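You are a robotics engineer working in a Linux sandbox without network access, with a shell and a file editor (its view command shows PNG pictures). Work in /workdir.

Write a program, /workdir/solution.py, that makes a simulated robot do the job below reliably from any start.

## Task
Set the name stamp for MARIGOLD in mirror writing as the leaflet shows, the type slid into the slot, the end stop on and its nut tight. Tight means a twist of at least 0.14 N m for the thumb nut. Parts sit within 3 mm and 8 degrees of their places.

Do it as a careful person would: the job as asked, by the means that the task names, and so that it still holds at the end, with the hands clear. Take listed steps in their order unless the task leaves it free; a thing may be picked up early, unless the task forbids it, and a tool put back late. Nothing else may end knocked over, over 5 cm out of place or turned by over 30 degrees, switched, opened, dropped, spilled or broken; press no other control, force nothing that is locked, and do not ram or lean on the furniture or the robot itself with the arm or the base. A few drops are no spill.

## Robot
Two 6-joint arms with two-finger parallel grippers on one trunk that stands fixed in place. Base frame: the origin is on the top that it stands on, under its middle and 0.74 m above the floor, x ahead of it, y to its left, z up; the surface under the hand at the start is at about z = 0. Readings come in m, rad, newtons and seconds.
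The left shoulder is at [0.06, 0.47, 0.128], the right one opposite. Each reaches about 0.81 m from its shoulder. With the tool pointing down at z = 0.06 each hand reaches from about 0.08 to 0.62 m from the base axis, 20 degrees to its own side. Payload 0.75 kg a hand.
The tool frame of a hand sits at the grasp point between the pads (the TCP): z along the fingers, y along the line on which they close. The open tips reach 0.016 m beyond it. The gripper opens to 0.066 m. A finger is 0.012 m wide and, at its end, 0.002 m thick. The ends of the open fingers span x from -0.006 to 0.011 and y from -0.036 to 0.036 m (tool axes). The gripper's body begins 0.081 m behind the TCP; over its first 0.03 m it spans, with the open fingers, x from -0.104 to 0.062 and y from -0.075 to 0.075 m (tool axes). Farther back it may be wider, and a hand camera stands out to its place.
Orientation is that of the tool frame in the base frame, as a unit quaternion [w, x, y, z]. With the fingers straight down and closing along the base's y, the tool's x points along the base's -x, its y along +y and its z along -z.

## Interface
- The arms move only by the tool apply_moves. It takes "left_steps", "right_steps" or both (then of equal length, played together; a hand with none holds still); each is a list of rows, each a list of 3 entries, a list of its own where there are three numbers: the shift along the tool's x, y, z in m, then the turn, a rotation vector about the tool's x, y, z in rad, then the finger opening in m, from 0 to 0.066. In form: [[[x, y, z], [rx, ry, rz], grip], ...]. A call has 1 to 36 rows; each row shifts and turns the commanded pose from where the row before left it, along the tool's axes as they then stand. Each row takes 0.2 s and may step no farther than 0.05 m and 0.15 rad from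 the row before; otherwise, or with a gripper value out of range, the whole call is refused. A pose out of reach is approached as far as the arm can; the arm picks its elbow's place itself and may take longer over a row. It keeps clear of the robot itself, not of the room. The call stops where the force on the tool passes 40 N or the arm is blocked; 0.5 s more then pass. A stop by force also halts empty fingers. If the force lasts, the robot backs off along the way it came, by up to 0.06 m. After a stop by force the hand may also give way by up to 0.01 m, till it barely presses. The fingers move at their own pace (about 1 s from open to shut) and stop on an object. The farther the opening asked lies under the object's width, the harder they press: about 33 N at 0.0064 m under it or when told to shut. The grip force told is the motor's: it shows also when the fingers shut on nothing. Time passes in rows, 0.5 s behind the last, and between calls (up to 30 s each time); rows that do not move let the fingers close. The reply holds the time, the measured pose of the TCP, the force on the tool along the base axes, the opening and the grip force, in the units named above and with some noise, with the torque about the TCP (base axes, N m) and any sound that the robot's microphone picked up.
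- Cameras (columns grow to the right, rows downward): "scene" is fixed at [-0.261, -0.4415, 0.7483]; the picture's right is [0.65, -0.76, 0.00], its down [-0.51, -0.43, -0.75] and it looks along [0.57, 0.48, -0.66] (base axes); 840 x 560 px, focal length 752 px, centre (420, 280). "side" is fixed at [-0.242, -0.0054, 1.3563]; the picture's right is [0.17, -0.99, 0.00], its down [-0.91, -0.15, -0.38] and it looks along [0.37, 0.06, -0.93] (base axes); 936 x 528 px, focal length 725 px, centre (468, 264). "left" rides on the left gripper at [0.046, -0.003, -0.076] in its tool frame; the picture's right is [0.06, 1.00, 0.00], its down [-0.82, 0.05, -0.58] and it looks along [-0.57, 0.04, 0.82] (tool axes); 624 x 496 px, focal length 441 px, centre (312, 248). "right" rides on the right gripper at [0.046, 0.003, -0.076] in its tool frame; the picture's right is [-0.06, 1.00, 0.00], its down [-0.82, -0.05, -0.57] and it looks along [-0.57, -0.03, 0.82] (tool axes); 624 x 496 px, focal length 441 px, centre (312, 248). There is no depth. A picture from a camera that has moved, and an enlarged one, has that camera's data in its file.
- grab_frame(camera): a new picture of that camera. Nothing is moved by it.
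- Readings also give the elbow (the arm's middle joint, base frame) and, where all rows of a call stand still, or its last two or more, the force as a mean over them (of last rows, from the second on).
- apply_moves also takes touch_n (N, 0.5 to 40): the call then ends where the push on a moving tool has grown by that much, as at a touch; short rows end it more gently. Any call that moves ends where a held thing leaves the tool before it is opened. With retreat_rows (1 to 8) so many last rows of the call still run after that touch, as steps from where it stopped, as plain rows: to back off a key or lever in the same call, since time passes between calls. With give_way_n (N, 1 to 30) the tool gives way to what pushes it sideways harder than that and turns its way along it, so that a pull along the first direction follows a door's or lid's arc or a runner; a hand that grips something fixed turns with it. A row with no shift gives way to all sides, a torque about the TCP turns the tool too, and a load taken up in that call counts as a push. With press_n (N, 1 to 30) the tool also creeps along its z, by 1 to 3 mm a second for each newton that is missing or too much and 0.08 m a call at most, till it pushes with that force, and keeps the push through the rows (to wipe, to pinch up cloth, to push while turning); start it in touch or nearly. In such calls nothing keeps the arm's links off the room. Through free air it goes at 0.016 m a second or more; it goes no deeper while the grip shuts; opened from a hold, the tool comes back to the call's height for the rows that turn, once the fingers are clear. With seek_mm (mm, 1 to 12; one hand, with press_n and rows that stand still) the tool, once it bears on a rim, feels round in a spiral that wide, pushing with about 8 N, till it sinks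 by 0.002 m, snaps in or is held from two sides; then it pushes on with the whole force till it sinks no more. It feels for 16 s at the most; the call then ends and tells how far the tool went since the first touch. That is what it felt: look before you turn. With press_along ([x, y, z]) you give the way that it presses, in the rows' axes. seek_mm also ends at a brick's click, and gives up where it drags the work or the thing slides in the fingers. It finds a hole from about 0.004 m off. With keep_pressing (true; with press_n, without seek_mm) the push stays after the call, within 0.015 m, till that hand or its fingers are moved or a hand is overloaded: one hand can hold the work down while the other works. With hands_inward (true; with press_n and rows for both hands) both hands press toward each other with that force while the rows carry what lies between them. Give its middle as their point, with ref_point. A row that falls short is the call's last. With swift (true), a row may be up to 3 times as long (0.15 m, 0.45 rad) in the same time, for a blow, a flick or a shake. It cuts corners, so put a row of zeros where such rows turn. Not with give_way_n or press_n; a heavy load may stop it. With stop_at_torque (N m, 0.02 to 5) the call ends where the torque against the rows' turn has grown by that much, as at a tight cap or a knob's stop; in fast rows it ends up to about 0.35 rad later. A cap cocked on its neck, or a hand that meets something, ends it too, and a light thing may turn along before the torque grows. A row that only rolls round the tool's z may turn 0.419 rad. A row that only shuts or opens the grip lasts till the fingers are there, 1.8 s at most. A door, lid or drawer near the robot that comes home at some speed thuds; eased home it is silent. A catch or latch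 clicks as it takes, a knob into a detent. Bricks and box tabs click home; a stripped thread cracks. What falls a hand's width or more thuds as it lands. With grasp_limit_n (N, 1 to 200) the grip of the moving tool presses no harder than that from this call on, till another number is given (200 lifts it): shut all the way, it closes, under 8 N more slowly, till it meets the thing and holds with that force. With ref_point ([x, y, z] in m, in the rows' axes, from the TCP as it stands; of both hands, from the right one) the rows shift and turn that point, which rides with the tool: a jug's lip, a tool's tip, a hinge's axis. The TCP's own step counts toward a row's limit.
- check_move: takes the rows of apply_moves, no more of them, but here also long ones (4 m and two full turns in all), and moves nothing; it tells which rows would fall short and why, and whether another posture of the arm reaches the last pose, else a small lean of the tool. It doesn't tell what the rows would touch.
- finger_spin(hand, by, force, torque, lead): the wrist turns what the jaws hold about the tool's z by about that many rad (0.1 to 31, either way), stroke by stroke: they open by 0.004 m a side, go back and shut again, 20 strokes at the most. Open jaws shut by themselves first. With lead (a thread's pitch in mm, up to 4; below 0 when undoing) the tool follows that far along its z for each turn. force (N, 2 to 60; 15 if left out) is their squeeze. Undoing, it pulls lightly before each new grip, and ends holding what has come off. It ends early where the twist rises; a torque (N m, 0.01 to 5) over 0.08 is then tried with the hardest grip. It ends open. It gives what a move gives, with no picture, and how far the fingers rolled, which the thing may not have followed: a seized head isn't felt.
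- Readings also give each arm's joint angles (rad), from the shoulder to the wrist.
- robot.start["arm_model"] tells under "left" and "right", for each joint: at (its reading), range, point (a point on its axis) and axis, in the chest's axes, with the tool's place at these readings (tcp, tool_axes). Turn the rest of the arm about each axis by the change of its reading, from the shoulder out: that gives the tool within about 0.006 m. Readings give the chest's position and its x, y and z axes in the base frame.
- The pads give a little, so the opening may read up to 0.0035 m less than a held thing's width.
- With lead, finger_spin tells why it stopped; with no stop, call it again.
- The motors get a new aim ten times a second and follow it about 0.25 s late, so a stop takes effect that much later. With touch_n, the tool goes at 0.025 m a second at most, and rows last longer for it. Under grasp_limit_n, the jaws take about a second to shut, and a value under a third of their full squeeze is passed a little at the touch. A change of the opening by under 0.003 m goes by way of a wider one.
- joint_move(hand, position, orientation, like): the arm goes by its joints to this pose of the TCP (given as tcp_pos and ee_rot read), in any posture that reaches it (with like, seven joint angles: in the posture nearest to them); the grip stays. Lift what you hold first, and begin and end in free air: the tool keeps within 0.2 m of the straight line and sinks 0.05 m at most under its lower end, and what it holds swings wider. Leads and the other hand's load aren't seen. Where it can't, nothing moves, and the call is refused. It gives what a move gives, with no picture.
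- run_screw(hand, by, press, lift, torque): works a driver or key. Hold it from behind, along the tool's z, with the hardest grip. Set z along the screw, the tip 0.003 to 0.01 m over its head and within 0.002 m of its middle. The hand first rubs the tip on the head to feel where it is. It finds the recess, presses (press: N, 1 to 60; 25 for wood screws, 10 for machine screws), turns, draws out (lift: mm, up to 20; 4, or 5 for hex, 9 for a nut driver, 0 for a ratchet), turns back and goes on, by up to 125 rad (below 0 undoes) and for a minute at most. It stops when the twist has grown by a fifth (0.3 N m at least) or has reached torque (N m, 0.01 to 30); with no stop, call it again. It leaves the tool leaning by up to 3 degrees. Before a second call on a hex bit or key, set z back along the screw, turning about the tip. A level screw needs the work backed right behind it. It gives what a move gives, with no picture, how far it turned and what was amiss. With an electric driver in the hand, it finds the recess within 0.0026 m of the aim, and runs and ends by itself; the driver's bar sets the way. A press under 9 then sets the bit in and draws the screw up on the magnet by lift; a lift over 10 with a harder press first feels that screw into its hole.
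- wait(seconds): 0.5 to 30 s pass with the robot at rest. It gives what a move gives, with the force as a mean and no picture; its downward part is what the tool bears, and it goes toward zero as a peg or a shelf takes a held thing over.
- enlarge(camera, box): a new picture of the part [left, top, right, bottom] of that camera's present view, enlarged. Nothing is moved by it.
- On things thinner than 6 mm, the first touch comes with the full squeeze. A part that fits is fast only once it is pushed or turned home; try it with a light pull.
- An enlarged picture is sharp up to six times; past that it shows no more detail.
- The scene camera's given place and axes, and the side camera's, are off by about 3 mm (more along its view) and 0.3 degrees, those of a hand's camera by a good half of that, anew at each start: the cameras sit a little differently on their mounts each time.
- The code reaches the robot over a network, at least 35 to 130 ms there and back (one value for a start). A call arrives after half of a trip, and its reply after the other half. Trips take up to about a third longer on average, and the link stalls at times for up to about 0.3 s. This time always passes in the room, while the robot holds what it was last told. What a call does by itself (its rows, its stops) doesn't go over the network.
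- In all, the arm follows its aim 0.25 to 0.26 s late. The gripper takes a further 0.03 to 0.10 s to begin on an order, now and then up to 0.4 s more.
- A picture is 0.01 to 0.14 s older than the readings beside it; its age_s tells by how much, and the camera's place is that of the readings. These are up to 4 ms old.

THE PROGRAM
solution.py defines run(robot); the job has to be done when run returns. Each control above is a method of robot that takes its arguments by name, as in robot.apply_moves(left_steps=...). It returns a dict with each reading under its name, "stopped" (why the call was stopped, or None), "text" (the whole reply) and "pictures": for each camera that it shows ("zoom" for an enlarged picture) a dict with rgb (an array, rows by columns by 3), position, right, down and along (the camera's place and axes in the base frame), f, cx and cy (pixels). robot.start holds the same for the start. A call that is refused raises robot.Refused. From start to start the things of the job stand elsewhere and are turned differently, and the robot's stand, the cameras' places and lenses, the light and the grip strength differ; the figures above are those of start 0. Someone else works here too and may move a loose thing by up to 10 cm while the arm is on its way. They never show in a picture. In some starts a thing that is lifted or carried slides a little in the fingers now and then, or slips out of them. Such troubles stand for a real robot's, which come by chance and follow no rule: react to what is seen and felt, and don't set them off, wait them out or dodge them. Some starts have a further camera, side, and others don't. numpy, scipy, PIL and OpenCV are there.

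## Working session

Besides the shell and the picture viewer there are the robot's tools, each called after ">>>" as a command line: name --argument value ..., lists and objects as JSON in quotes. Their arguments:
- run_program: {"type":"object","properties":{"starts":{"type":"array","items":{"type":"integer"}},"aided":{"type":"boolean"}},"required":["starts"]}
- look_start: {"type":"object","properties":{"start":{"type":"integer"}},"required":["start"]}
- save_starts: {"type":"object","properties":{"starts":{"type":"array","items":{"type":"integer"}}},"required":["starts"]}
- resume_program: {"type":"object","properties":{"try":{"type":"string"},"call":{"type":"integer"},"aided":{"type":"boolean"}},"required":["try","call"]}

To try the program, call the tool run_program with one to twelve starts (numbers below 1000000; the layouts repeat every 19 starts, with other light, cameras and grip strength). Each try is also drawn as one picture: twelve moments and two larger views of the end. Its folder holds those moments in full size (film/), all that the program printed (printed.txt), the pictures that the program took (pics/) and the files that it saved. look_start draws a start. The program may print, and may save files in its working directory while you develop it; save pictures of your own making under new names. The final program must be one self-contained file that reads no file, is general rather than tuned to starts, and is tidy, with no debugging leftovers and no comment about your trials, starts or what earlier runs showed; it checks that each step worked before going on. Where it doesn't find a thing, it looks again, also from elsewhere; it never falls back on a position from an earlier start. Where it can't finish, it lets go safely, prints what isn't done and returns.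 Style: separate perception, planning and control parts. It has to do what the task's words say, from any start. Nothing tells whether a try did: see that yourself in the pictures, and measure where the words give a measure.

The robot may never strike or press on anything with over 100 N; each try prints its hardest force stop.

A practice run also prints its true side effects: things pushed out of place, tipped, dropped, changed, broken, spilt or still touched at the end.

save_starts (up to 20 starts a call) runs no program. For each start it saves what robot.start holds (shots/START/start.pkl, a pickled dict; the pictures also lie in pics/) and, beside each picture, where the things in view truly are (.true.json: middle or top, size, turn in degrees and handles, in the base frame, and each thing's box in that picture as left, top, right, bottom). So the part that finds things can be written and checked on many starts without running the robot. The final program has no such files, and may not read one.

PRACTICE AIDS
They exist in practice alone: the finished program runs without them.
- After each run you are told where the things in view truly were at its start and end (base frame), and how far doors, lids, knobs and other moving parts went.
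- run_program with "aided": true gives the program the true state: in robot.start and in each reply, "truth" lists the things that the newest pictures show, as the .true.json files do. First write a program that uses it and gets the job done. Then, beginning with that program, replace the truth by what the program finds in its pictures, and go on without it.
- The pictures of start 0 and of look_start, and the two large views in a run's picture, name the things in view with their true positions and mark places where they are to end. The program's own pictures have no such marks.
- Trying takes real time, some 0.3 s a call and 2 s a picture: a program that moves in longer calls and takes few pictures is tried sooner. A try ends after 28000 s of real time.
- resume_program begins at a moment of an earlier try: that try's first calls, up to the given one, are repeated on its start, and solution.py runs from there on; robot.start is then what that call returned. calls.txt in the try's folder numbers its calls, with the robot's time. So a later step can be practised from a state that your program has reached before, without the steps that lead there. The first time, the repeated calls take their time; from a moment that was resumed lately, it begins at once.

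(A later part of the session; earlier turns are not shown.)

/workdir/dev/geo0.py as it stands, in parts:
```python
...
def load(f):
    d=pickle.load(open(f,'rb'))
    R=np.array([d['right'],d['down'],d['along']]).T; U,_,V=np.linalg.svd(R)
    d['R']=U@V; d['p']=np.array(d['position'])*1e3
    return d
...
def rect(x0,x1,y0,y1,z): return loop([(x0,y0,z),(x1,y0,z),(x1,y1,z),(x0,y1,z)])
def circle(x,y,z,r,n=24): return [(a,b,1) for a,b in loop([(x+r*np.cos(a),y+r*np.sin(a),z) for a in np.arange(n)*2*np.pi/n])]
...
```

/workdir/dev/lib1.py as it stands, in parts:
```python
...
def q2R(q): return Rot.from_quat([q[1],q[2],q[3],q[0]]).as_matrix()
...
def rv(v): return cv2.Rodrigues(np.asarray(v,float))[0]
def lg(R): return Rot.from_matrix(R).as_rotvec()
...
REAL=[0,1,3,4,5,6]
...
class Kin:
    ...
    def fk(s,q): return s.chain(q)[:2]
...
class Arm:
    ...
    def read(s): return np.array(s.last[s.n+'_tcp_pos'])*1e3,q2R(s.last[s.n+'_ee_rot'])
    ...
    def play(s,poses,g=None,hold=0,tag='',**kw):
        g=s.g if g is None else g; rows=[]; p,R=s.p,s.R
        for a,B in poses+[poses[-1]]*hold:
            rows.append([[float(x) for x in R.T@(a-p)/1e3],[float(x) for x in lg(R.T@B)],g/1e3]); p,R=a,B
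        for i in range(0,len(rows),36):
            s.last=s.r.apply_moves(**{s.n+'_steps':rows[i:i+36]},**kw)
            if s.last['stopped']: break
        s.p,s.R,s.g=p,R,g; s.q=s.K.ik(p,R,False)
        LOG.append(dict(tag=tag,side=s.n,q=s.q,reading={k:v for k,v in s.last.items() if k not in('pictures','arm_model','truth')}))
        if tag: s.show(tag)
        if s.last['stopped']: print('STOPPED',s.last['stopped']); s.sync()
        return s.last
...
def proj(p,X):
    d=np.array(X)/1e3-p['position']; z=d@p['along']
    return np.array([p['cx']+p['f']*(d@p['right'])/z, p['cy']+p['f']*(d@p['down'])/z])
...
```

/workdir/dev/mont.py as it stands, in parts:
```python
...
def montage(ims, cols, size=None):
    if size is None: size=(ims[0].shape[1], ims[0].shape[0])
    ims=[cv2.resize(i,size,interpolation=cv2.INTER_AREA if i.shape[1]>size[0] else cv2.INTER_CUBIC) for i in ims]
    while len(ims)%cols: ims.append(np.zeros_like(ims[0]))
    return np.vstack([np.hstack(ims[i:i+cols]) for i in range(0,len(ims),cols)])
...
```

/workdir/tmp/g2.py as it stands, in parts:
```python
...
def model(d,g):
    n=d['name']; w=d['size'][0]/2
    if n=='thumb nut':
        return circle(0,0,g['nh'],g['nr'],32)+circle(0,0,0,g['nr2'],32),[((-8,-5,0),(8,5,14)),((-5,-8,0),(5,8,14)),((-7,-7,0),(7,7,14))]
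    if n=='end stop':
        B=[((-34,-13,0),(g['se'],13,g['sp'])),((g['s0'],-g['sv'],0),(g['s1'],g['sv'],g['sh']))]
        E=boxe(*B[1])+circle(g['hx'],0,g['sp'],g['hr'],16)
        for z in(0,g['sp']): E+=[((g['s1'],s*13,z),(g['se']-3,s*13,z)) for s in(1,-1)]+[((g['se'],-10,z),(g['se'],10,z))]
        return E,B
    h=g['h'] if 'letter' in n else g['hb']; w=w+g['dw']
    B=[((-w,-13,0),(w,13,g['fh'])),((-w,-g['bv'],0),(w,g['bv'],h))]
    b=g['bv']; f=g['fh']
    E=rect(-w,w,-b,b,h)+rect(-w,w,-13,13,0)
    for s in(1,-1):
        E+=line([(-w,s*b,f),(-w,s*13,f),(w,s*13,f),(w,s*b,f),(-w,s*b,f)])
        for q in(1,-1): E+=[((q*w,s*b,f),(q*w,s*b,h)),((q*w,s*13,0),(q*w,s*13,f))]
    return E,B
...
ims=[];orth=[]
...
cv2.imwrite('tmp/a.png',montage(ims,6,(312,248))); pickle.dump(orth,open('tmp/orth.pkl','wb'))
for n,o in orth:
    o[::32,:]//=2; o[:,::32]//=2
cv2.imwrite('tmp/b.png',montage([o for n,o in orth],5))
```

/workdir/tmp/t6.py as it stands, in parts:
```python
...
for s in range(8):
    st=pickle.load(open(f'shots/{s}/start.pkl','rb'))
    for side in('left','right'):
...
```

View /workdir/tmp/a.png

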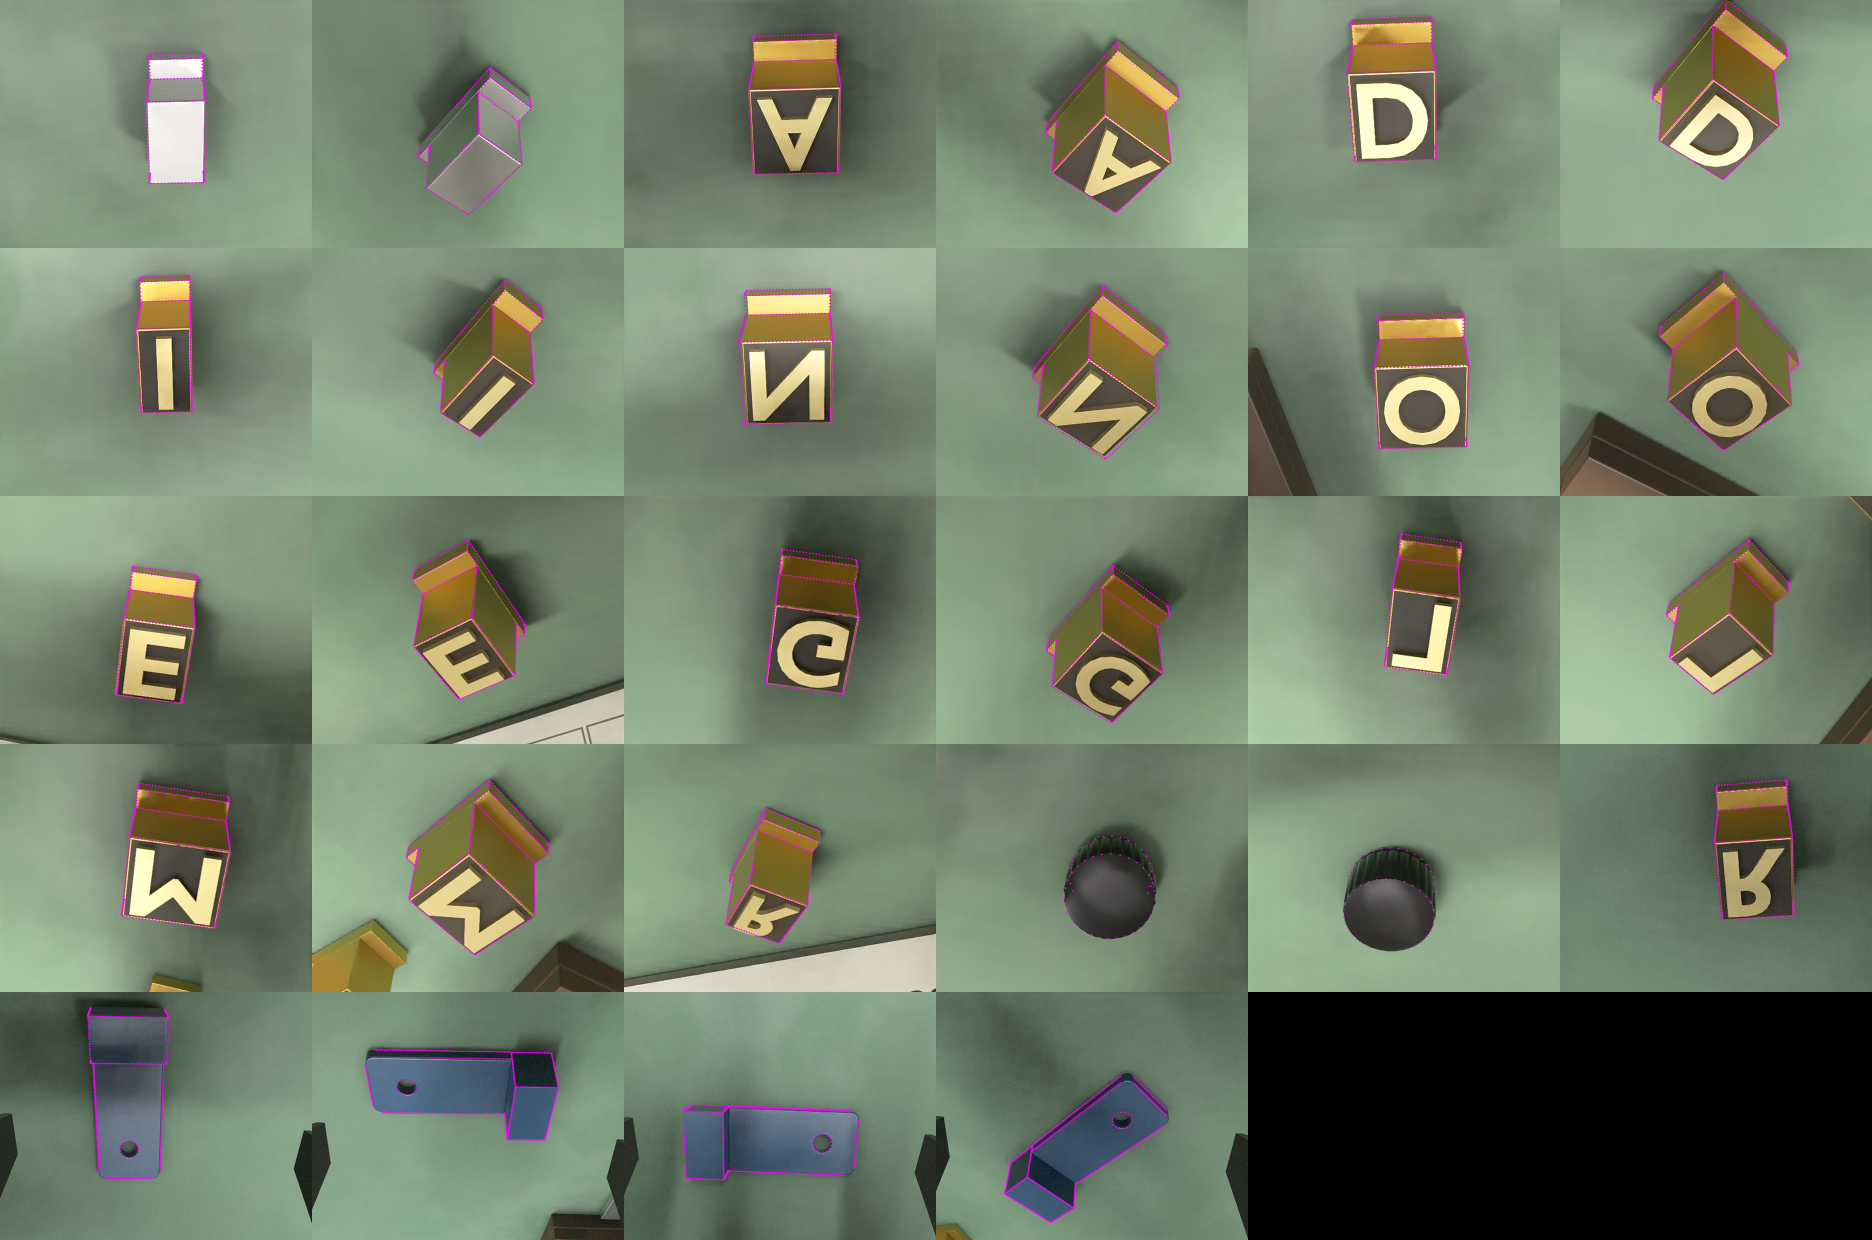

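View /workdir/tmp/b.png

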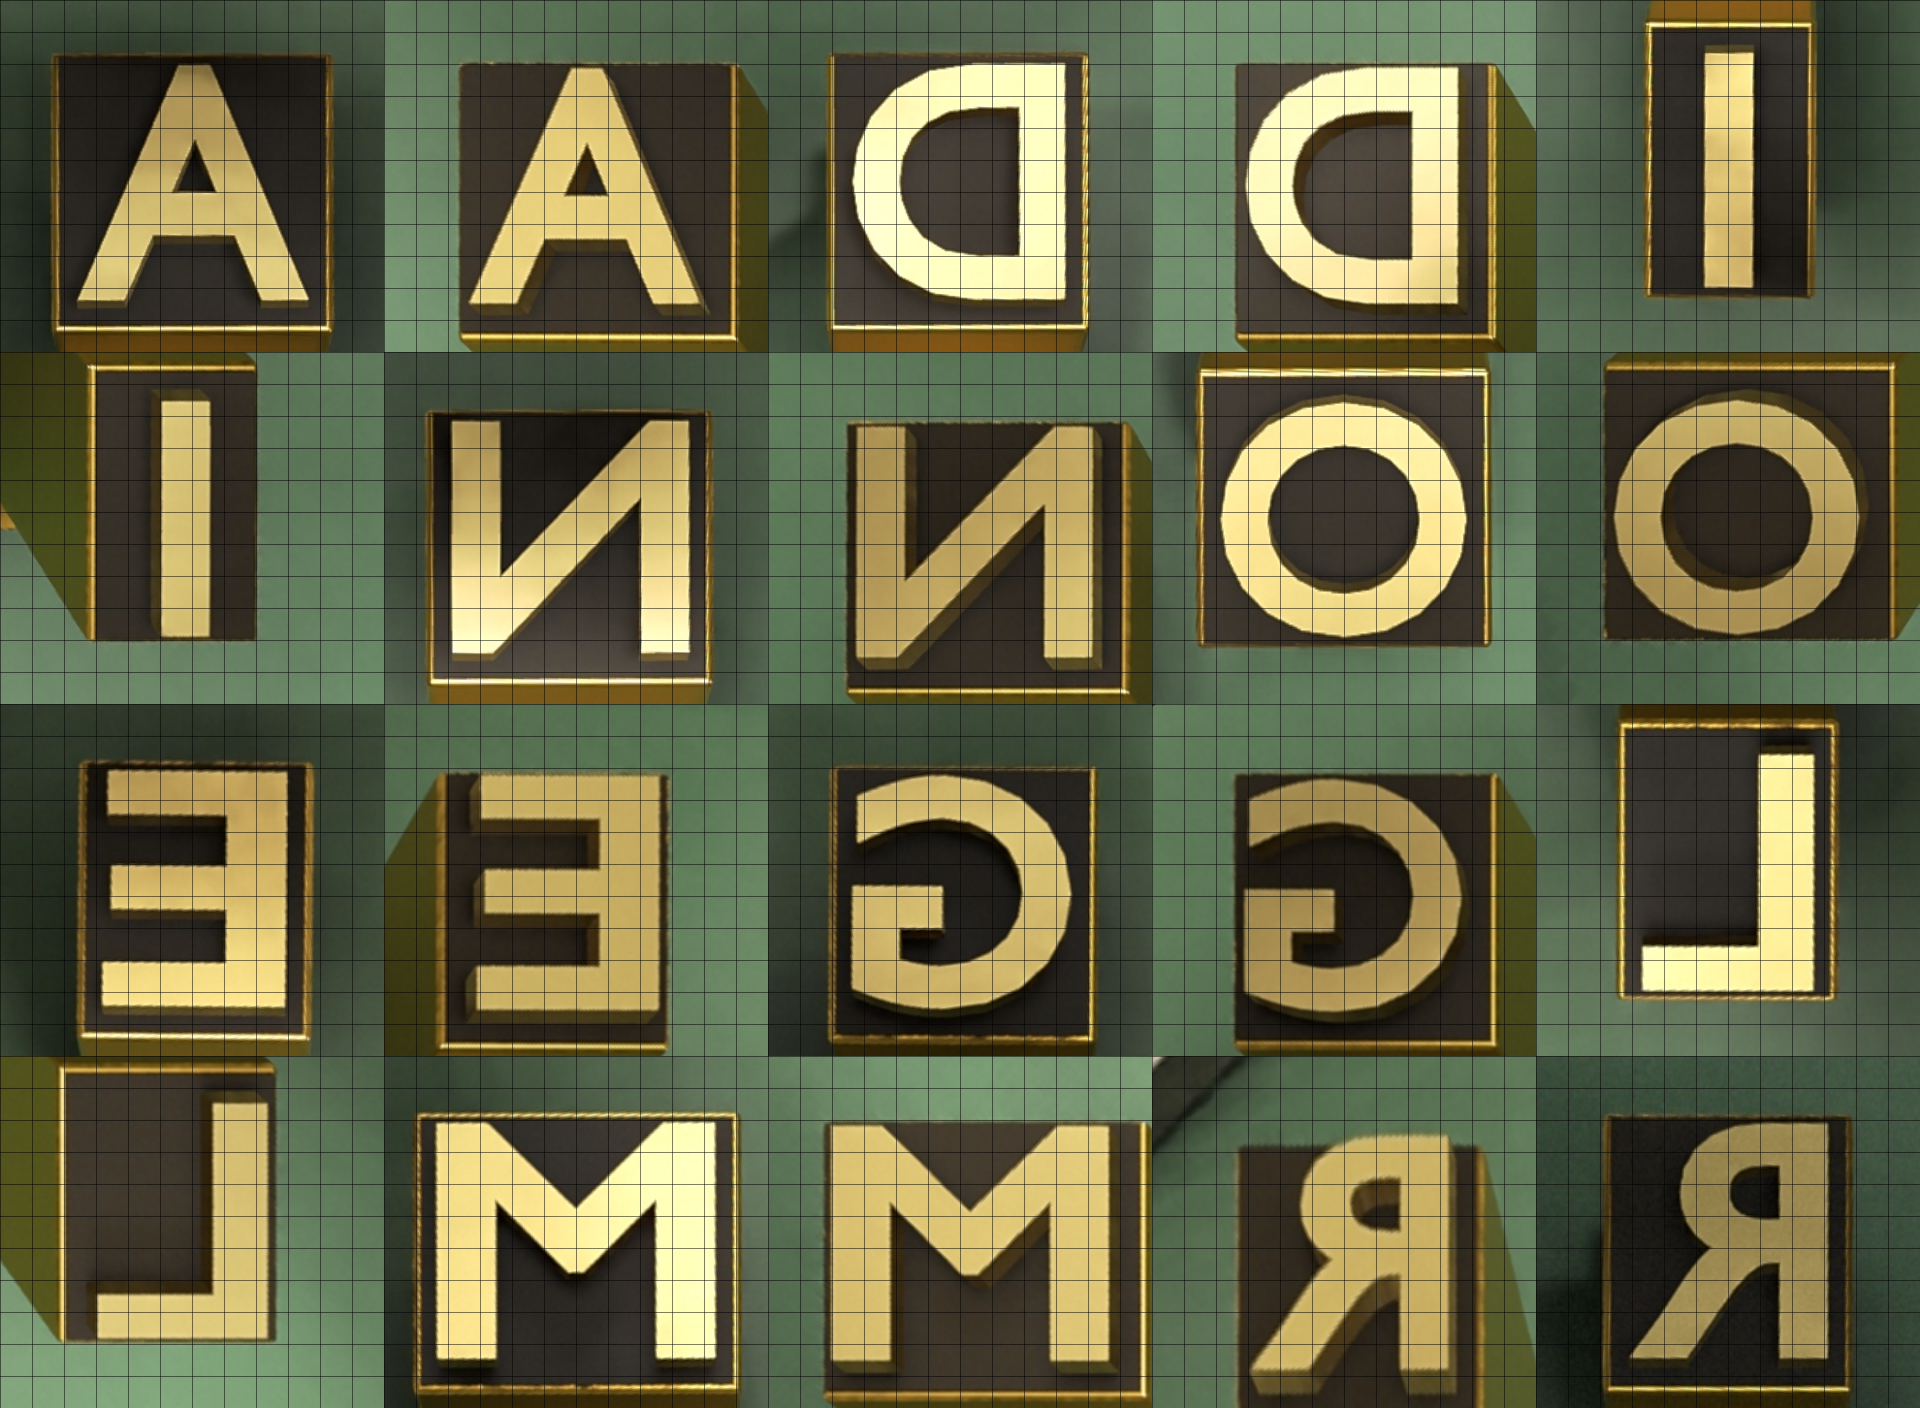

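```bash
cd /workdir; python3 - <<'E'
s=open('tmp/g2.py').read()
s=s.replace("circle(0,0,0,g['nr2'],32)","circle(0,0,.8,g['nr2'],32)").replace("(g['s0'],-g['sv'],0)","(-34,-g['sv'],.8)").replace("for z in(0,g['sp']): E+=[((g['s1'],s*13,z),(g['se']-3,s*13,z)) for s in(1,-1)]+[((g['se'],-10,z),(g['se'],10,z))]","for z in(.8,g['sp']): E+=[((g['s1'],s*g['s0'],z),(31,s*g['s0'],z)) for s in(1,-1)]+[((34,-10,z),(34,10,z))]").replace("s0=-34","s0=13").replace("rect(-w,w,-13,13,0)","rect(-w,w,-g['fv'],g['fv'],.8)").replace("(q*w,s*13,0)","(q*w,s*13,.8)").replace("s*13,f","s*g['fv'],f").replace("h=25,","fv=13,h=24,").replace("fh=4.5","fh=5").replace("sp=4,","sp=5,").replace("nh=14","nh=13")
s=s.replace("for n,o in orth:\n    o[::32,:]//=2; o[:,::32]//=2\n","")
open('tmp/g2.py','w').write(s)
E
python3 tmp/g2.py | head -1
cat > tmp/g3.py <<'E'
import pickle,cv2,numpy as np,sys
sys.path.insert(0,'dev'); from mont import montage
O=pickle.load(open('tmp/orth.pkl','rb')); ims=[]
pick={'A':0,'D':2,'I':4,'N':6,'O':8,'E':10,'G':12,'L':14,'M':16,'R':19}
for k,i in pick.items():
    o=O[i][1]; g=cv2.GaussianBlur(o[...,2].astype('f4'),(0,0),1); m=(g>135).astype('u1'); m=cv2.morphologyEx(m,cv2.MORPH_OPEN,np.ones((11,11),'u1'))|0
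    n,lab,st,ce=cv2.connectedComponentsWithStats(m); j=1+np.argmin([np.hypot(*(ce[j]-[192,176]))+(st[j,4]<3000)*1000 for j in range(1,n)])
    m=(cv2.dilate((lab==j).astype('u1'),np.ones((9,9),'u1'))&(g>135)).astype('u1')
    cs,_=cv2.findContours(m,cv2.RETR_CCOMP,cv2.CHAIN_APPROX_NONE); out=[]
    for c in cs:
        if cv2.contourArea(c)<200: continue
        a=cv2.approxPolyDP(c,5,True); cv2.polylines(o,[a],True,(255,0,255),1)
        out.append([(round((x+.5)/16-12,1),round(11-(y+.5)/16,1)) for x,y in a[:,0].tolist()])
    print(k,out); ims.append(o)
cv2.imwrite('tmp/b.png',montage(ims,5,(288,264)))
E
python3 tmp/g3.py
```

```text
{'fv': 12.74, 'h': 24.01, 'hb': 20.92, 'dw': -0.18, 'fh': 5.15, 'bv': 8.73, 'nh': 12.87, 'nr': 9.91, 'nr2': 9.44, 'se': 34.0, 'sp': 3.5, 's0': 12.69, 's1': -19.3, 'sv': 12.84, 'sh': 17.6, 'hx': 19.23, 'hr': 3.8}
A [[(-0.8, 6.9), (-7.0, -7.4), (-4.2, -7.3), (-2.4, -3.3), (2.7, -3.4), (4.5, -7.4), (7.2, -7.3), (1.5, 6.2)], [(0.2, 2.7), (1.3, -0.7), (-1.2, -0.6)]]
D [[(-4.0, 5.8), (-5.5, 4.1), (-6.6, 0.9), (-6.3, -2.3), (-5.3, -4.3), (-3.8, -5.8), (-1.5, -7.0), (6.5, -7.3), (6.6, 7.3), (0.8, 7.4), (-1.8, 7.0)], [(-1.9, 3.8), (0.7, 4.6), (3.7, 4.5), (3.6, -4.7), (-0.8, -4.3), (-3.1, -2.4), (-3.7, -0.7), (-3.6, 1.3)]]
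I [[(-1.2, 7.3), (-1.5, -7.2), (1.3, -7.3), (1.5, 7.3)]]
N [[(7.0, 7.0), (4.7, 7.0), (-4.5, -2.5), (-4.8, 6.9), (-7.6, 7.0), (-7.7, -7.3), (-5.1, -7.4), (4.0, 2.2), (4.1, -7.3), (7.1, -7.3)]]
O [[(-0.2, 7.5), (-2.6, 7.1), (-4.8, 6.0), (-6.5, 4.2), (-7.3, 2.5), (-7.7, 0.0), (-7.4, -2.0), (-6.4, -4.1), (-4.7, -5.8), (-2.6, -6.8), (0.1, -7.2), (2.5, -6.8), (4.8, -5.7), (6.3, -4.1), (7.2, -2.3), (7.7, 0.2), (7.1, 2.9), (5.1, 5.7), (2.5, 7.1)], [(-1.6, 4.5), (2.0, 4.3), (3.8, 3.0), (4.4, 1.8), (4.5, -1.5), (2.8, -3.7), (1.6, -4.3), (-1.6, -4.3), (-2.8, -3.7), (-4.5, -1.4), (-4.5, 1.7), (-3.5, 3.3)]]
E [[(-5.1, 7.2), (-5.1, 4.6), (2.1, 4.5), (2.0, 1.2), (-5.0, 1.3), (-5.0, -1.3), (2.0, -1.4), (1.9, -4.8), (-5.5, -4.7), (-5.6, -7.3), (5.7, -7.5), (5.9, 7.1)]]
G [[(-6.3, 5.8), (-6.3, 3.0), (-2.9, 4.2), (0.6, 4.2), (3.0, 2.5), (3.7, 1.2), (3.9, -0.5), (3.5, -2.2), (1.9, -4.0), (-1.4, -4.9), (-3.7, -4.5), (-3.8, -2.6), (-1.2, -2.5), (-1.2, 0.1), (-6.7, 0.2), (-6.6, -6.3), (-2.6, -7.4), (1.3, -7.2), (3.6, -6.3), (5.5, -4.6), (6.5, -2.6), (6.8, 0.2), (5.6, 3.8), (3.8, 5.6), (1.5, 6.7), (-0.8, 7.0), (-3.2, 6.8)]]
L [[(5.3, 7.3), (2.0, 7.2), (2.0, -4.5), (-5.3, -4.7), (-5.3, -7.3), (5.3, -7.3)]]
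M [[(8.6, 7.3), (5.3, 7.3), (-0.0, 2.0), (-5.5, 7.2), (-8.7, 7.2), (-8.7, -7.3), (-5.0, -7.4), (-5.0, 2.2), (-0.6, -2.0), (0.3, -2.1), (4.8, 2.3), (5.0, -7.4), (8.6, -7.4)]]
R [[(6.2, 7.1), (0.5, 7.0), (-2.0, 5.5), (-2.7, 4.3), (-2.8, 2.0), (-1.0, -0.6), (-5.8, -7.3), (-2.6, -7.3), (0.2, -3.2), (2.4, -1.4), (3.3, -1.5), (3.3, -7.3), (6.2, -7.3)], [(0.7, 4.3), (3.3, 4.5), (3.2, 1.1), (1.2, 1.3), (0.2, 2.0), (0.0, 3.3)]]
```

View /workdir/tmp/b.png

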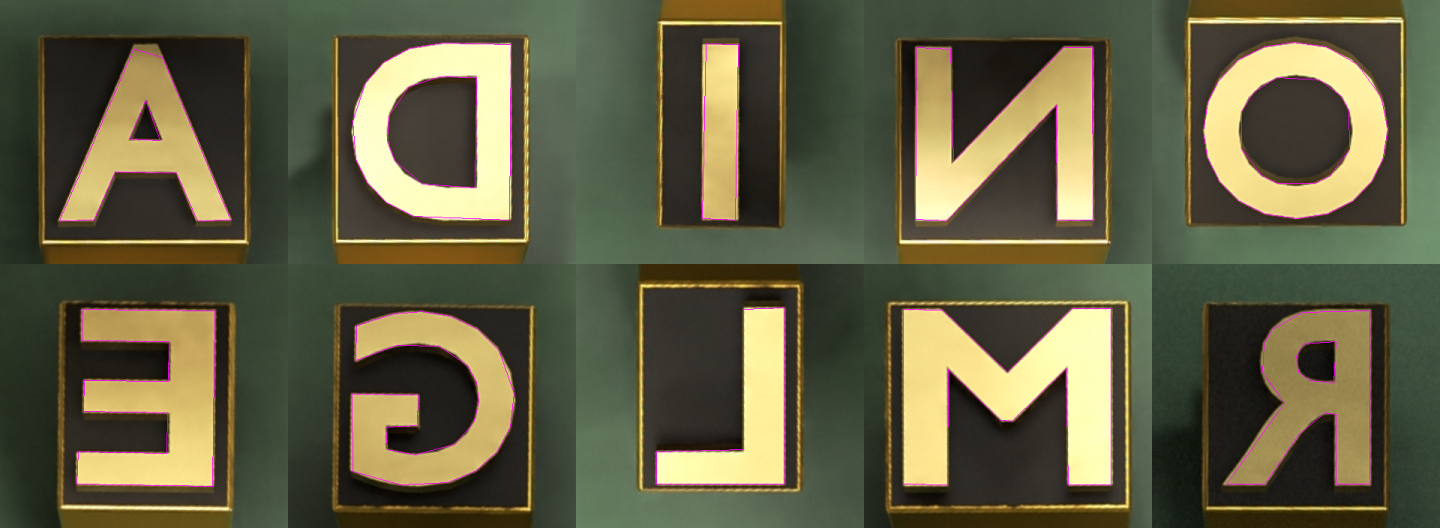

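```bash
cd /workdir; cat > tmp/k1.py <<'E'
import sys; sys.path.insert(0,'dev')
from lib1 import *
np.set_printoptions(precision=2)
for run in('005_start0','005_start17','006_start0'):
  L=pickle.load(open(f'runs/{run}/log.pkl','rb'))
  for side in('left','right'):
    K=Kin(side); e=[];f=[]
    for l in L:
        r=l['reading']; q=np.array(r[side+'_joint angles'])[REAL]; p,R=K.fk(q)
        e.append(np.r_[np.array(r[side+'_tcp_pos'])*1e3-p,lg(q2R(r[side+'_ee_rot'])@R.T)*1e3])
    print(run,side,np.mean(e,0),np.std(e,0))
  print(L[-1]['reading']['chest position'],L[-1]['reading']['chest axes'])
for s in range(19):
    st=pickle.load(open(f'shots/{s}/start.pkl','rb')); r=st; e=[]
    for side in('left','right'):
        K=Kin(side); q=np.array(r[side+'_joint angles'])[REAL]; p,R=K.fk(q); e+=list(np.array(r[side+'_tcp_pos'])*1e3-p)
    print(s,np.array(e),st['chest position'],st['left_tcp_pos'],st['right_tcp_pos'],st['pictures']['left']['f'],st['pictures']['right']['f'])
print(L[-1]['reading']['text'])
E
python3 tmp/k1.py
cat > tmp/k2.py <<'E'
import sys; sys.path.insert(0,'dev')
from lib1 import *; from mont import montage
ims=[]
for s in range(19):
    st=pickle.load(open(f'shots/{s}/start.pkl','rb')); p=st['pictures']['side']
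    gy,gx=np.meshgrid(np.arange(600,-500,-3.),np.arange(800,-100,-3.)); X=np.stack([gx,gy,0*gx],-1)/1e3-p['position']; z=X@p['along']
    u=(p['cx']+p['f']*(X@p['right'])/z).astype('f4'); v=(p['cy']+p['f']*(X@p['down'])/z).astype('f4')
    o=cv2.remap(p['rgb'][...,::-1].copy(),u,v,cv2.INTER_LINEAR); o[(800-500)//3]=255;  o[:,200]=255; cv2.putText(o,str(s),(5,20),0,.7,(0,255,255),2); ims.append(o)
cv2.imwrite('tmp/a.png',montage(ims,5))
E
python3 tmp/k2.py
```

```text
005_start0 left [-0.03  0.06 -0.01  0.29 -0.28  0.53] [0.21 0.24 0.26 1.57 1.09 0.98]
005_start0 right [ 0.12  0.07 -0.01  0.39 -0.06 -0.91] [0.2  0.17 0.23 0.94 0.82 1.  ]
[0.0002, 0.0, 0.128] [[1.0, 0.0, 0.0], [0.0, 1.0, 0.0], [0.0, 0.0, 1.0]]
005_start17 left [-0.06 -0.02 -0.07  0.41  0.12  0.73] [0.28 0.21 0.23 1.14 0.98 1.12]
005_start17 right [ 0.14  0.02  0.08 -0.42 -1.39 -0.07] [0.24 0.17 0.29 1.13 1.06 1.13]
[-0.0001, -0.0001, 0.1281] [[1.0, 0.0, 0.0], [0.0, 1.0, 0.0], [0.0, 0.0, 1.0]]
006_start0 left [ 0.21  0.05  0.23 -0.07 -1.03  1.6 ] [0.24 0.15 0.24 1.17 0.95 0.68]
006_start0 right [ 0.02  0.08  0.01  0.55 -0.33 -0.59] [0.34 0.23 0.39 0.96 0.89 1.23]
[0.0002, 0.0, 0.128] [[1.0, 0.0, 0.0], [0.0, 1.0, 0.0], [0.0, 0.0, 1.0]]
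0 [ 0.46 -0.24  0.18 -0.06  0.08 -0.54] [0.0002, 0.0, 0.128] [0.3349, 0.1087, 0.2409] [0.3757, -0.2497, 0.222] 441.3 441.3
1 [ 0.11 -0.21 -0.19 -0.16  0.23  0.03] [0.0001, 0.0002, 0.1281] [0.2997, 0.3966, 0.3255] [0.3953, -0.4695, 0.2037] 441.3 441.3
2 [ 0.38  0.2  -0.34  0.15 -0.29  0.06] [-0.0, 0.0001, 0.1279] [0.3372, 0.2468, 0.2224] [0.3404, -0.0907, 0.2202] 441.3 441.3
3 [-0.22 -0.2   0.02 -0.1  -0.21 -0.27] [0.0, 0.0001, 0.128] [0.3217, 0.1451, 0.2217] [0.3301, -0.1227, 0.2214] 441.3 441.3
4 [ 0.3   0.1  -0.1  -0.16  0.33  0.03] [0.0001, -0.0001, 0.1281] [0.3584, 0.3323, 0.303] [0.3955, -0.4694, 0.2037] 441.3 441.3
5 [ 0.17  0.22  0.33  0.04 -0.17  0.03] [0.0001, 0.0, 0.128] [0.3045, 0.3264, 0.2963] [0.3955, -0.4699, 0.2037] 441.3 441.3
6 [ 0.21 -0.28 -0.16 -0.01 -0.08  0.49] [-0.0001, 0.0002, 0.1279] [0.2779, 0.2194, 0.3103] [0.3492, -0.0501, 0.2203] 441.3 441.3
7 [0.47 0.29 0.02 0.05 0.34 0.17] [0.0, 0.0, 0.1279] [0.3194, 0.151, 0.2787] [0.3159, -0.157, 0.2218] 441.3 441.3
8 [ 0.3   0.15 -0.45 -0.33 -0.03  0.61] [0.0, -0.0001, 0.128] [0.3153, 0.1579, 0.2215] [0.3462, -0.0685, 0.2422] 441.3 441.3
9 [ 0.15  0.19 -0.63 -0.13  0.13 -0.18] [-0.0, 0.0, 0.128] [0.3135, 0.2772, 0.3249] [0.3951, -0.4698, 0.2032] 441.3 441.3
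10 [ 0.07 -0.1  -0.16  0.26  0.01 -0.09] [-0.0001, 0.0001, 0.1279] [0.327, 0.1315, 0.2216] [0.3301, -0.1243, 0.2211] 441.3 441.3
11 [-0.04 -0.1  -0.27  0.09 -0.12  0.11] [0.0, 0.0, 0.128] [0.284, 0.3077, 0.325] [0.2886, -0.0075, 0.2201] 441.3 441.3
12 [-0.13 -0.1  -0.02  0.   -0.15  0.47] [0.0, -0.0, 0.1279] [0.303, 0.1823, 0.2856] [0.3398, -0.0934, 0.2207] 441.3 441.3
13 [ 0.06  0.09  0.28  0.12  0.04 -0.14] [-0.0, 0.0, 0.1282] [0.3678, 0.1969, 0.2215] [0.3401, -0.0923, 0.2207] 441.3 441.3
14 [ 0.18 -0.45  0.24  0.14 -0.   -0.17] [-0.0001, -0.0001, 0.1282] [0.3008, 0.3772, 0.2435] [0.3956, -0.4704, 0.2035] 441.3 441.3
15 [ 0.17  0.13 -0.09  0.61  0.22 -0.04] [0.0002, -0.0001, 0.1279] [0.4399, 0.3426, 0.2219] [0.3467, -0.0665, 0.2202] 441.3 441.3
16 [ 0.36 -0.18 -0.41  0.29 -0.51 -0.01] [0.0, 0.0001, 0.1281] [0.3364, 0.1058, 0.2207] [0.3277, -0.1301, 0.2214] 441.3 441.3
17 [-0.02 -0.25  0.43  0.09 -0.12 -0.54] [-0.0001, -0.0001, 0.1281] [0.3153, 0.159, 0.222] [0.33, -0.1237, 0.2211] 441.3 441.3
18 [ 0.29  0.08  0.67  0.84 -0.13  0.3 ] [-0.0002, -0.0001, 0.1281] [0.3894, 0.2619, 0.2219] [0.3516, -0.0369, 0.2197] 441.3 441.3
t: 68.5
left_tcp_pos: [0.2486, 0.3512, 0.2198]
left_ee_rot: [-0.001, 0.0, 1.0, -0.005]
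left_wrist_force: [0.2, -0.2, 0.1]
left_mean force: [0.33, -0.42, -0.15]
left_moment: [0.03, -0.01, -0.01]
left_opening: 0.0659
left_gripper_force: 0.1
left_joint angles: [0.555, -0.452, 0.0, 2.039, 0.009, 1.553, 0.553]
left_elbow: [-0.0058, 0.5108, 0.4241]
right_tcp_pos: [0.3264, -0.0409, 0.0828]
right_ee_rot: [-0.016, -0.703, 0.711, 0.006]
right_wrist_force: [-2.9, -5.5, 1.5]
right_mean force: [-3.05, -5.03, 0.65]
right_moment: [-0.01, -0.04, 0.03]
right_opening: 0.0659
right_gripper_force: 0.1
right_joint angles: [1.009, 0.593, 0.0, 1.182, 0.019, 1.395, -0.555]
right_elbow: [0.1759, -0.2859, 0.344]
right joints allow a turn about the tool's z of: [3.491, -2.443]
chest position: [0.0002, 0.0, 0.128]
chest axes: [[1.0, 0.0, 0.0], [0.0, 1.0, 0.0], [0.0, 0.0, 1.0]]
```

View /workdir/tmp/a.png

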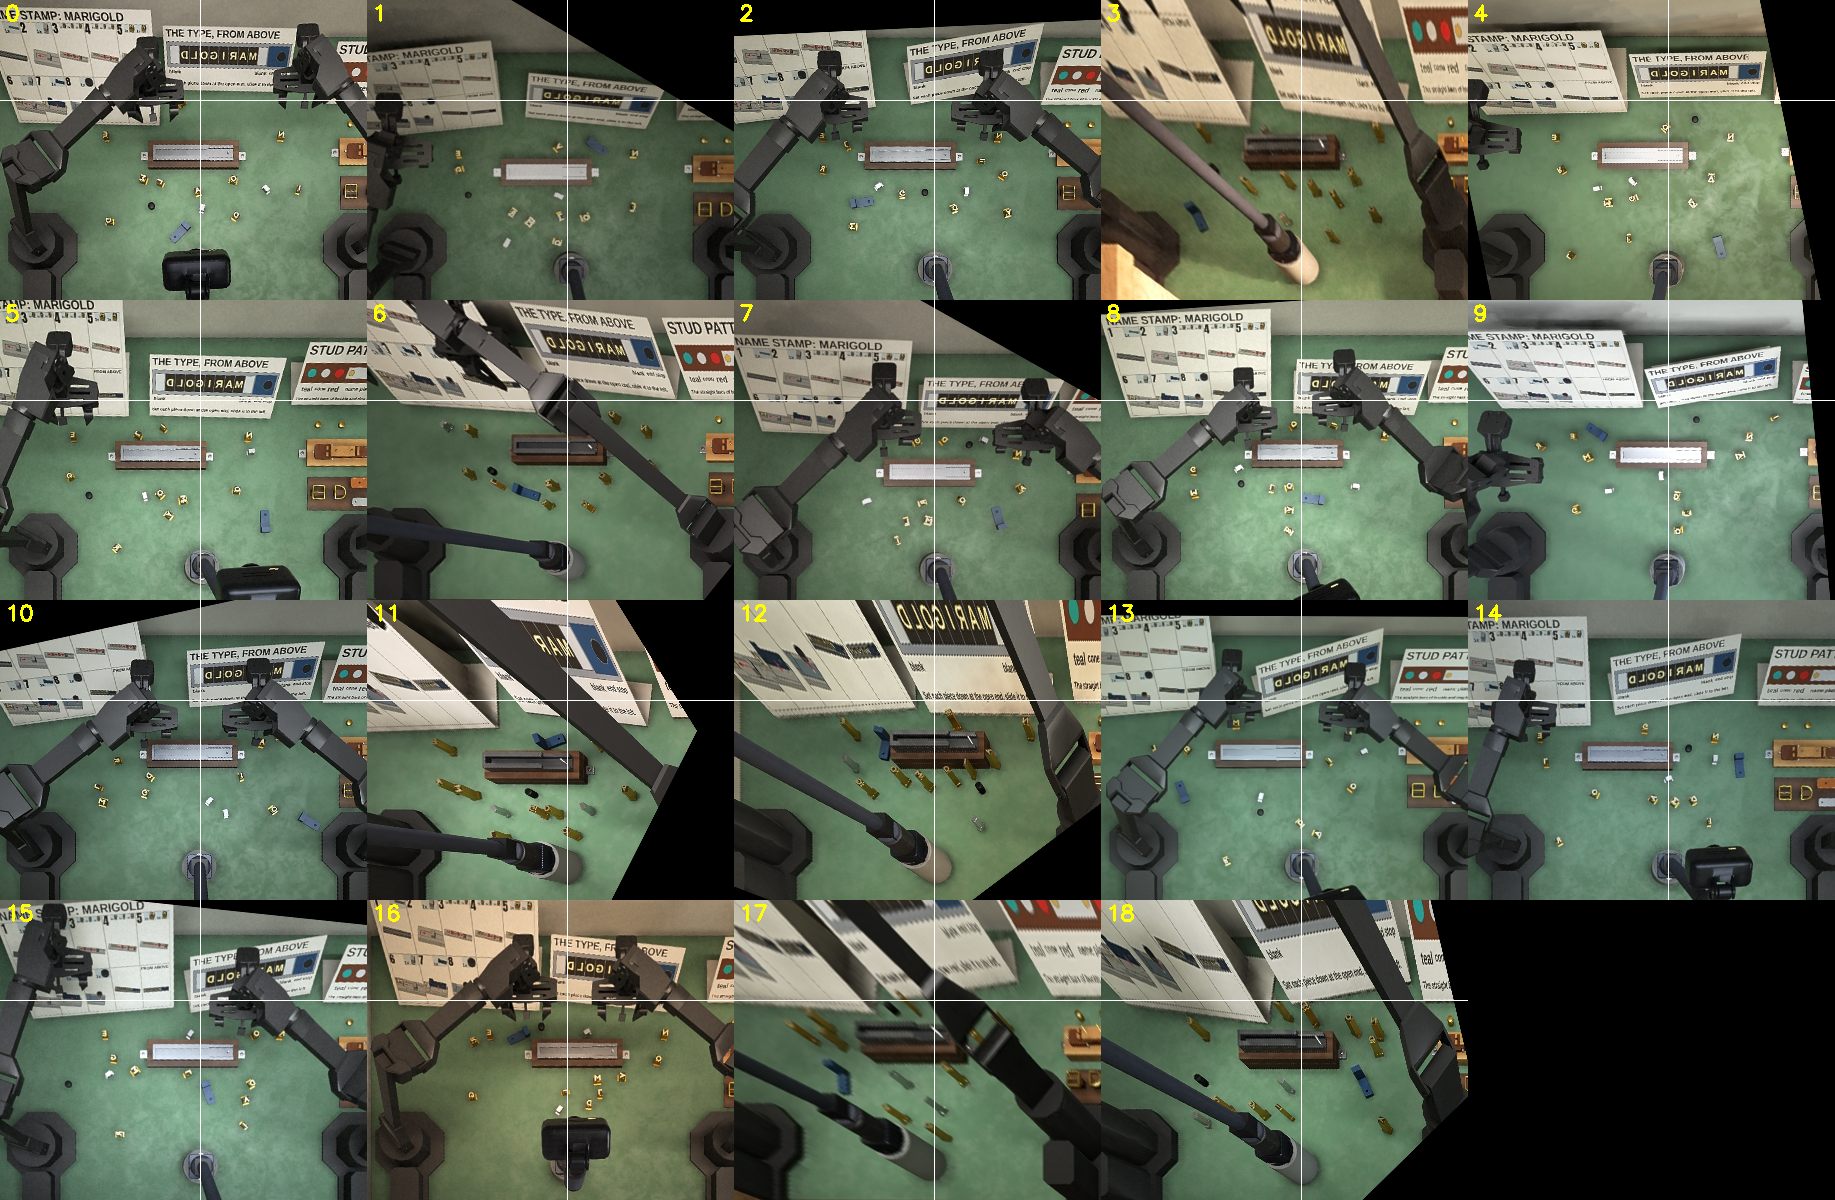

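```bash
cd /workdir; python3 - <<'E'
import cv2,numpy as np,sys
sys.path.insert(0,'dev'); from mont import montage
ims=[]
for f in ['own66','own18','own0','f66_40','f18_130','f0_40']:
    im=cv2.imread(f'runs/006_start0/{f}.png'); im=(255*(im/255.)**.5).astype('u1')
    if 'own' in f: im[::50]=255; im[:,::50]=255
    ims.append(im)
cv2.imwrite('tmp/a.png',montage(ims,3,(624,496)))
E
```

```text
(no output)
```

View /workdir/tmp/a.png

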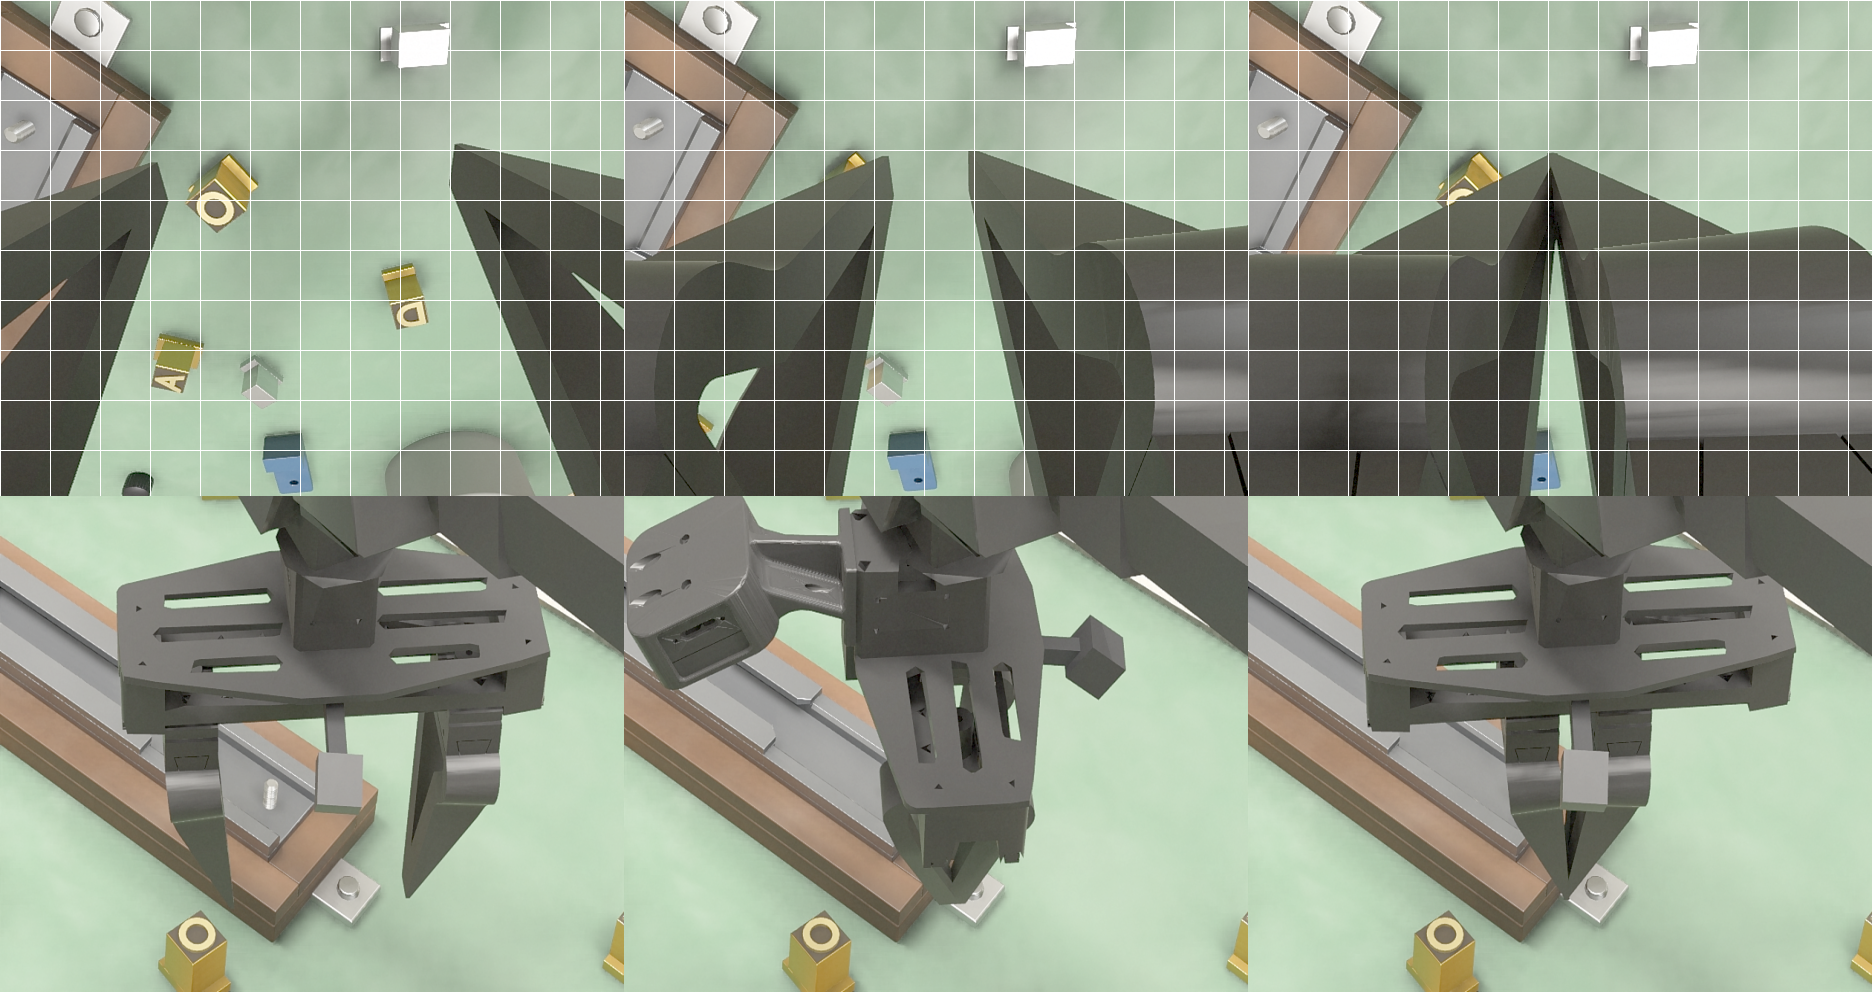

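```bash
cd /workdir; cat > tmp/f1.py <<'E'
import sys; sys.path.insert(0,'dev')
from lib1 import *
np.set_printoptions(precision=2)
MR=rv([-0.4685,-0.498,1.574]); Mt=np.array([46.43,2.75,-76.0])+[0.54,1.23,-0.48]
def ray(u,v): return MR@np.array([(u-312)/441.3,(v-248)/441.3,1])
def tri(obs,sg):
    A=[];b=[]
    for o,p,q in obs:
        n=np.cross(ray(*p),ray(*q)); n/=np.linalg.norm(n); c=Mt-[0,sg*o/2,0]; A.append(n); b.append(n@c)
    A=np.array(A); b=np.array(b)
    for z in(16,0,-20,-40): print('  z',z,np.linalg.lstsq(A[:,:2],b-A[:,2]*z,rcond=None)[0])
def pt(obs,sg):
    A=np.zeros((3,3));b=np.zeros(3)
    for o,p in obs:
        d=ray(*p); d/=np.linalg.norm(d); M=np.eye(3)-np.outer(d,d); A+=M; b+=M@(Mt-[0,sg*o/2,0])
    print(np.linalg.solve(A,b))
for f in('own66','own18','own0'): print(pickle.load(open(f'runs/006_start0/{f}.pkl','rb'))['reading']['right_opening'])
print('outer front L'); tri([(65.9,(150,163),(0,202)),(18,(257,157),(45,248)),(0,(301,153),(112,254))],-1)
print('outer front R'); tri([(65.9,(462,144),(624,181)),(18,(352,151),(575,231)),(0,(307,153),(485,233))],1)
print('inner back L'); tri([(65.9,(168,201),(68,496)),(18,(270,195),(218,496)),(0,(306,240),(282,496))],-1)
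print('inner back R'); tri([(65.9,(450,184),(576,496)),(18,(345,190),(413,496)),(0,(310,240),(346,496))],1)
pt([(65.9,(157,163)),(18,(265,156))],-1); pt([(65.9,(168,201)),(18,(270,195))],-1); pt([(65.9,(455,144)),(18,(345,151))],1); pt([(65.9,(450,184)),(18,(345,190))],1)
pt([(18,(150,270)),(0,(245,258))],-1)
E
python3 tmp/f1.py
```

```text
0.0659
0.0176
0.0
outer front L
  z 16 [ 7.84 -1.27]
  z 0 [12.64 -4.3 ]
  z -20 [18.63 -8.09]
  z -40 [ 24.63 -11.88]
outer front R
  z 16 [ 8.87 -1.02]
  z 0 [11.94  6.23]
  z -20 [15.77 15.29]
  z -40 [19.61 24.35]
inner back L
  z 16 [0.2  0.85]
  z 0 [-5.49 -0.68]
  z -20 [-12.61  -2.6 ]
  z -40 [-19.72  -4.52]
inner back R
  z 16 [ 1.16 -1.  ]
  z 0 [-4.73  0.68]
  z -20 [-12.09   2.78]
  z -40 [-19.45   4.88]
[ 8.59  0.37 13.89]
[-1.13  0.33 14.17]
[ 8.38 -0.1  15.18]
[-0.81 -0.3  14.33]
[ 22.89  -3.63 -43.83]
```

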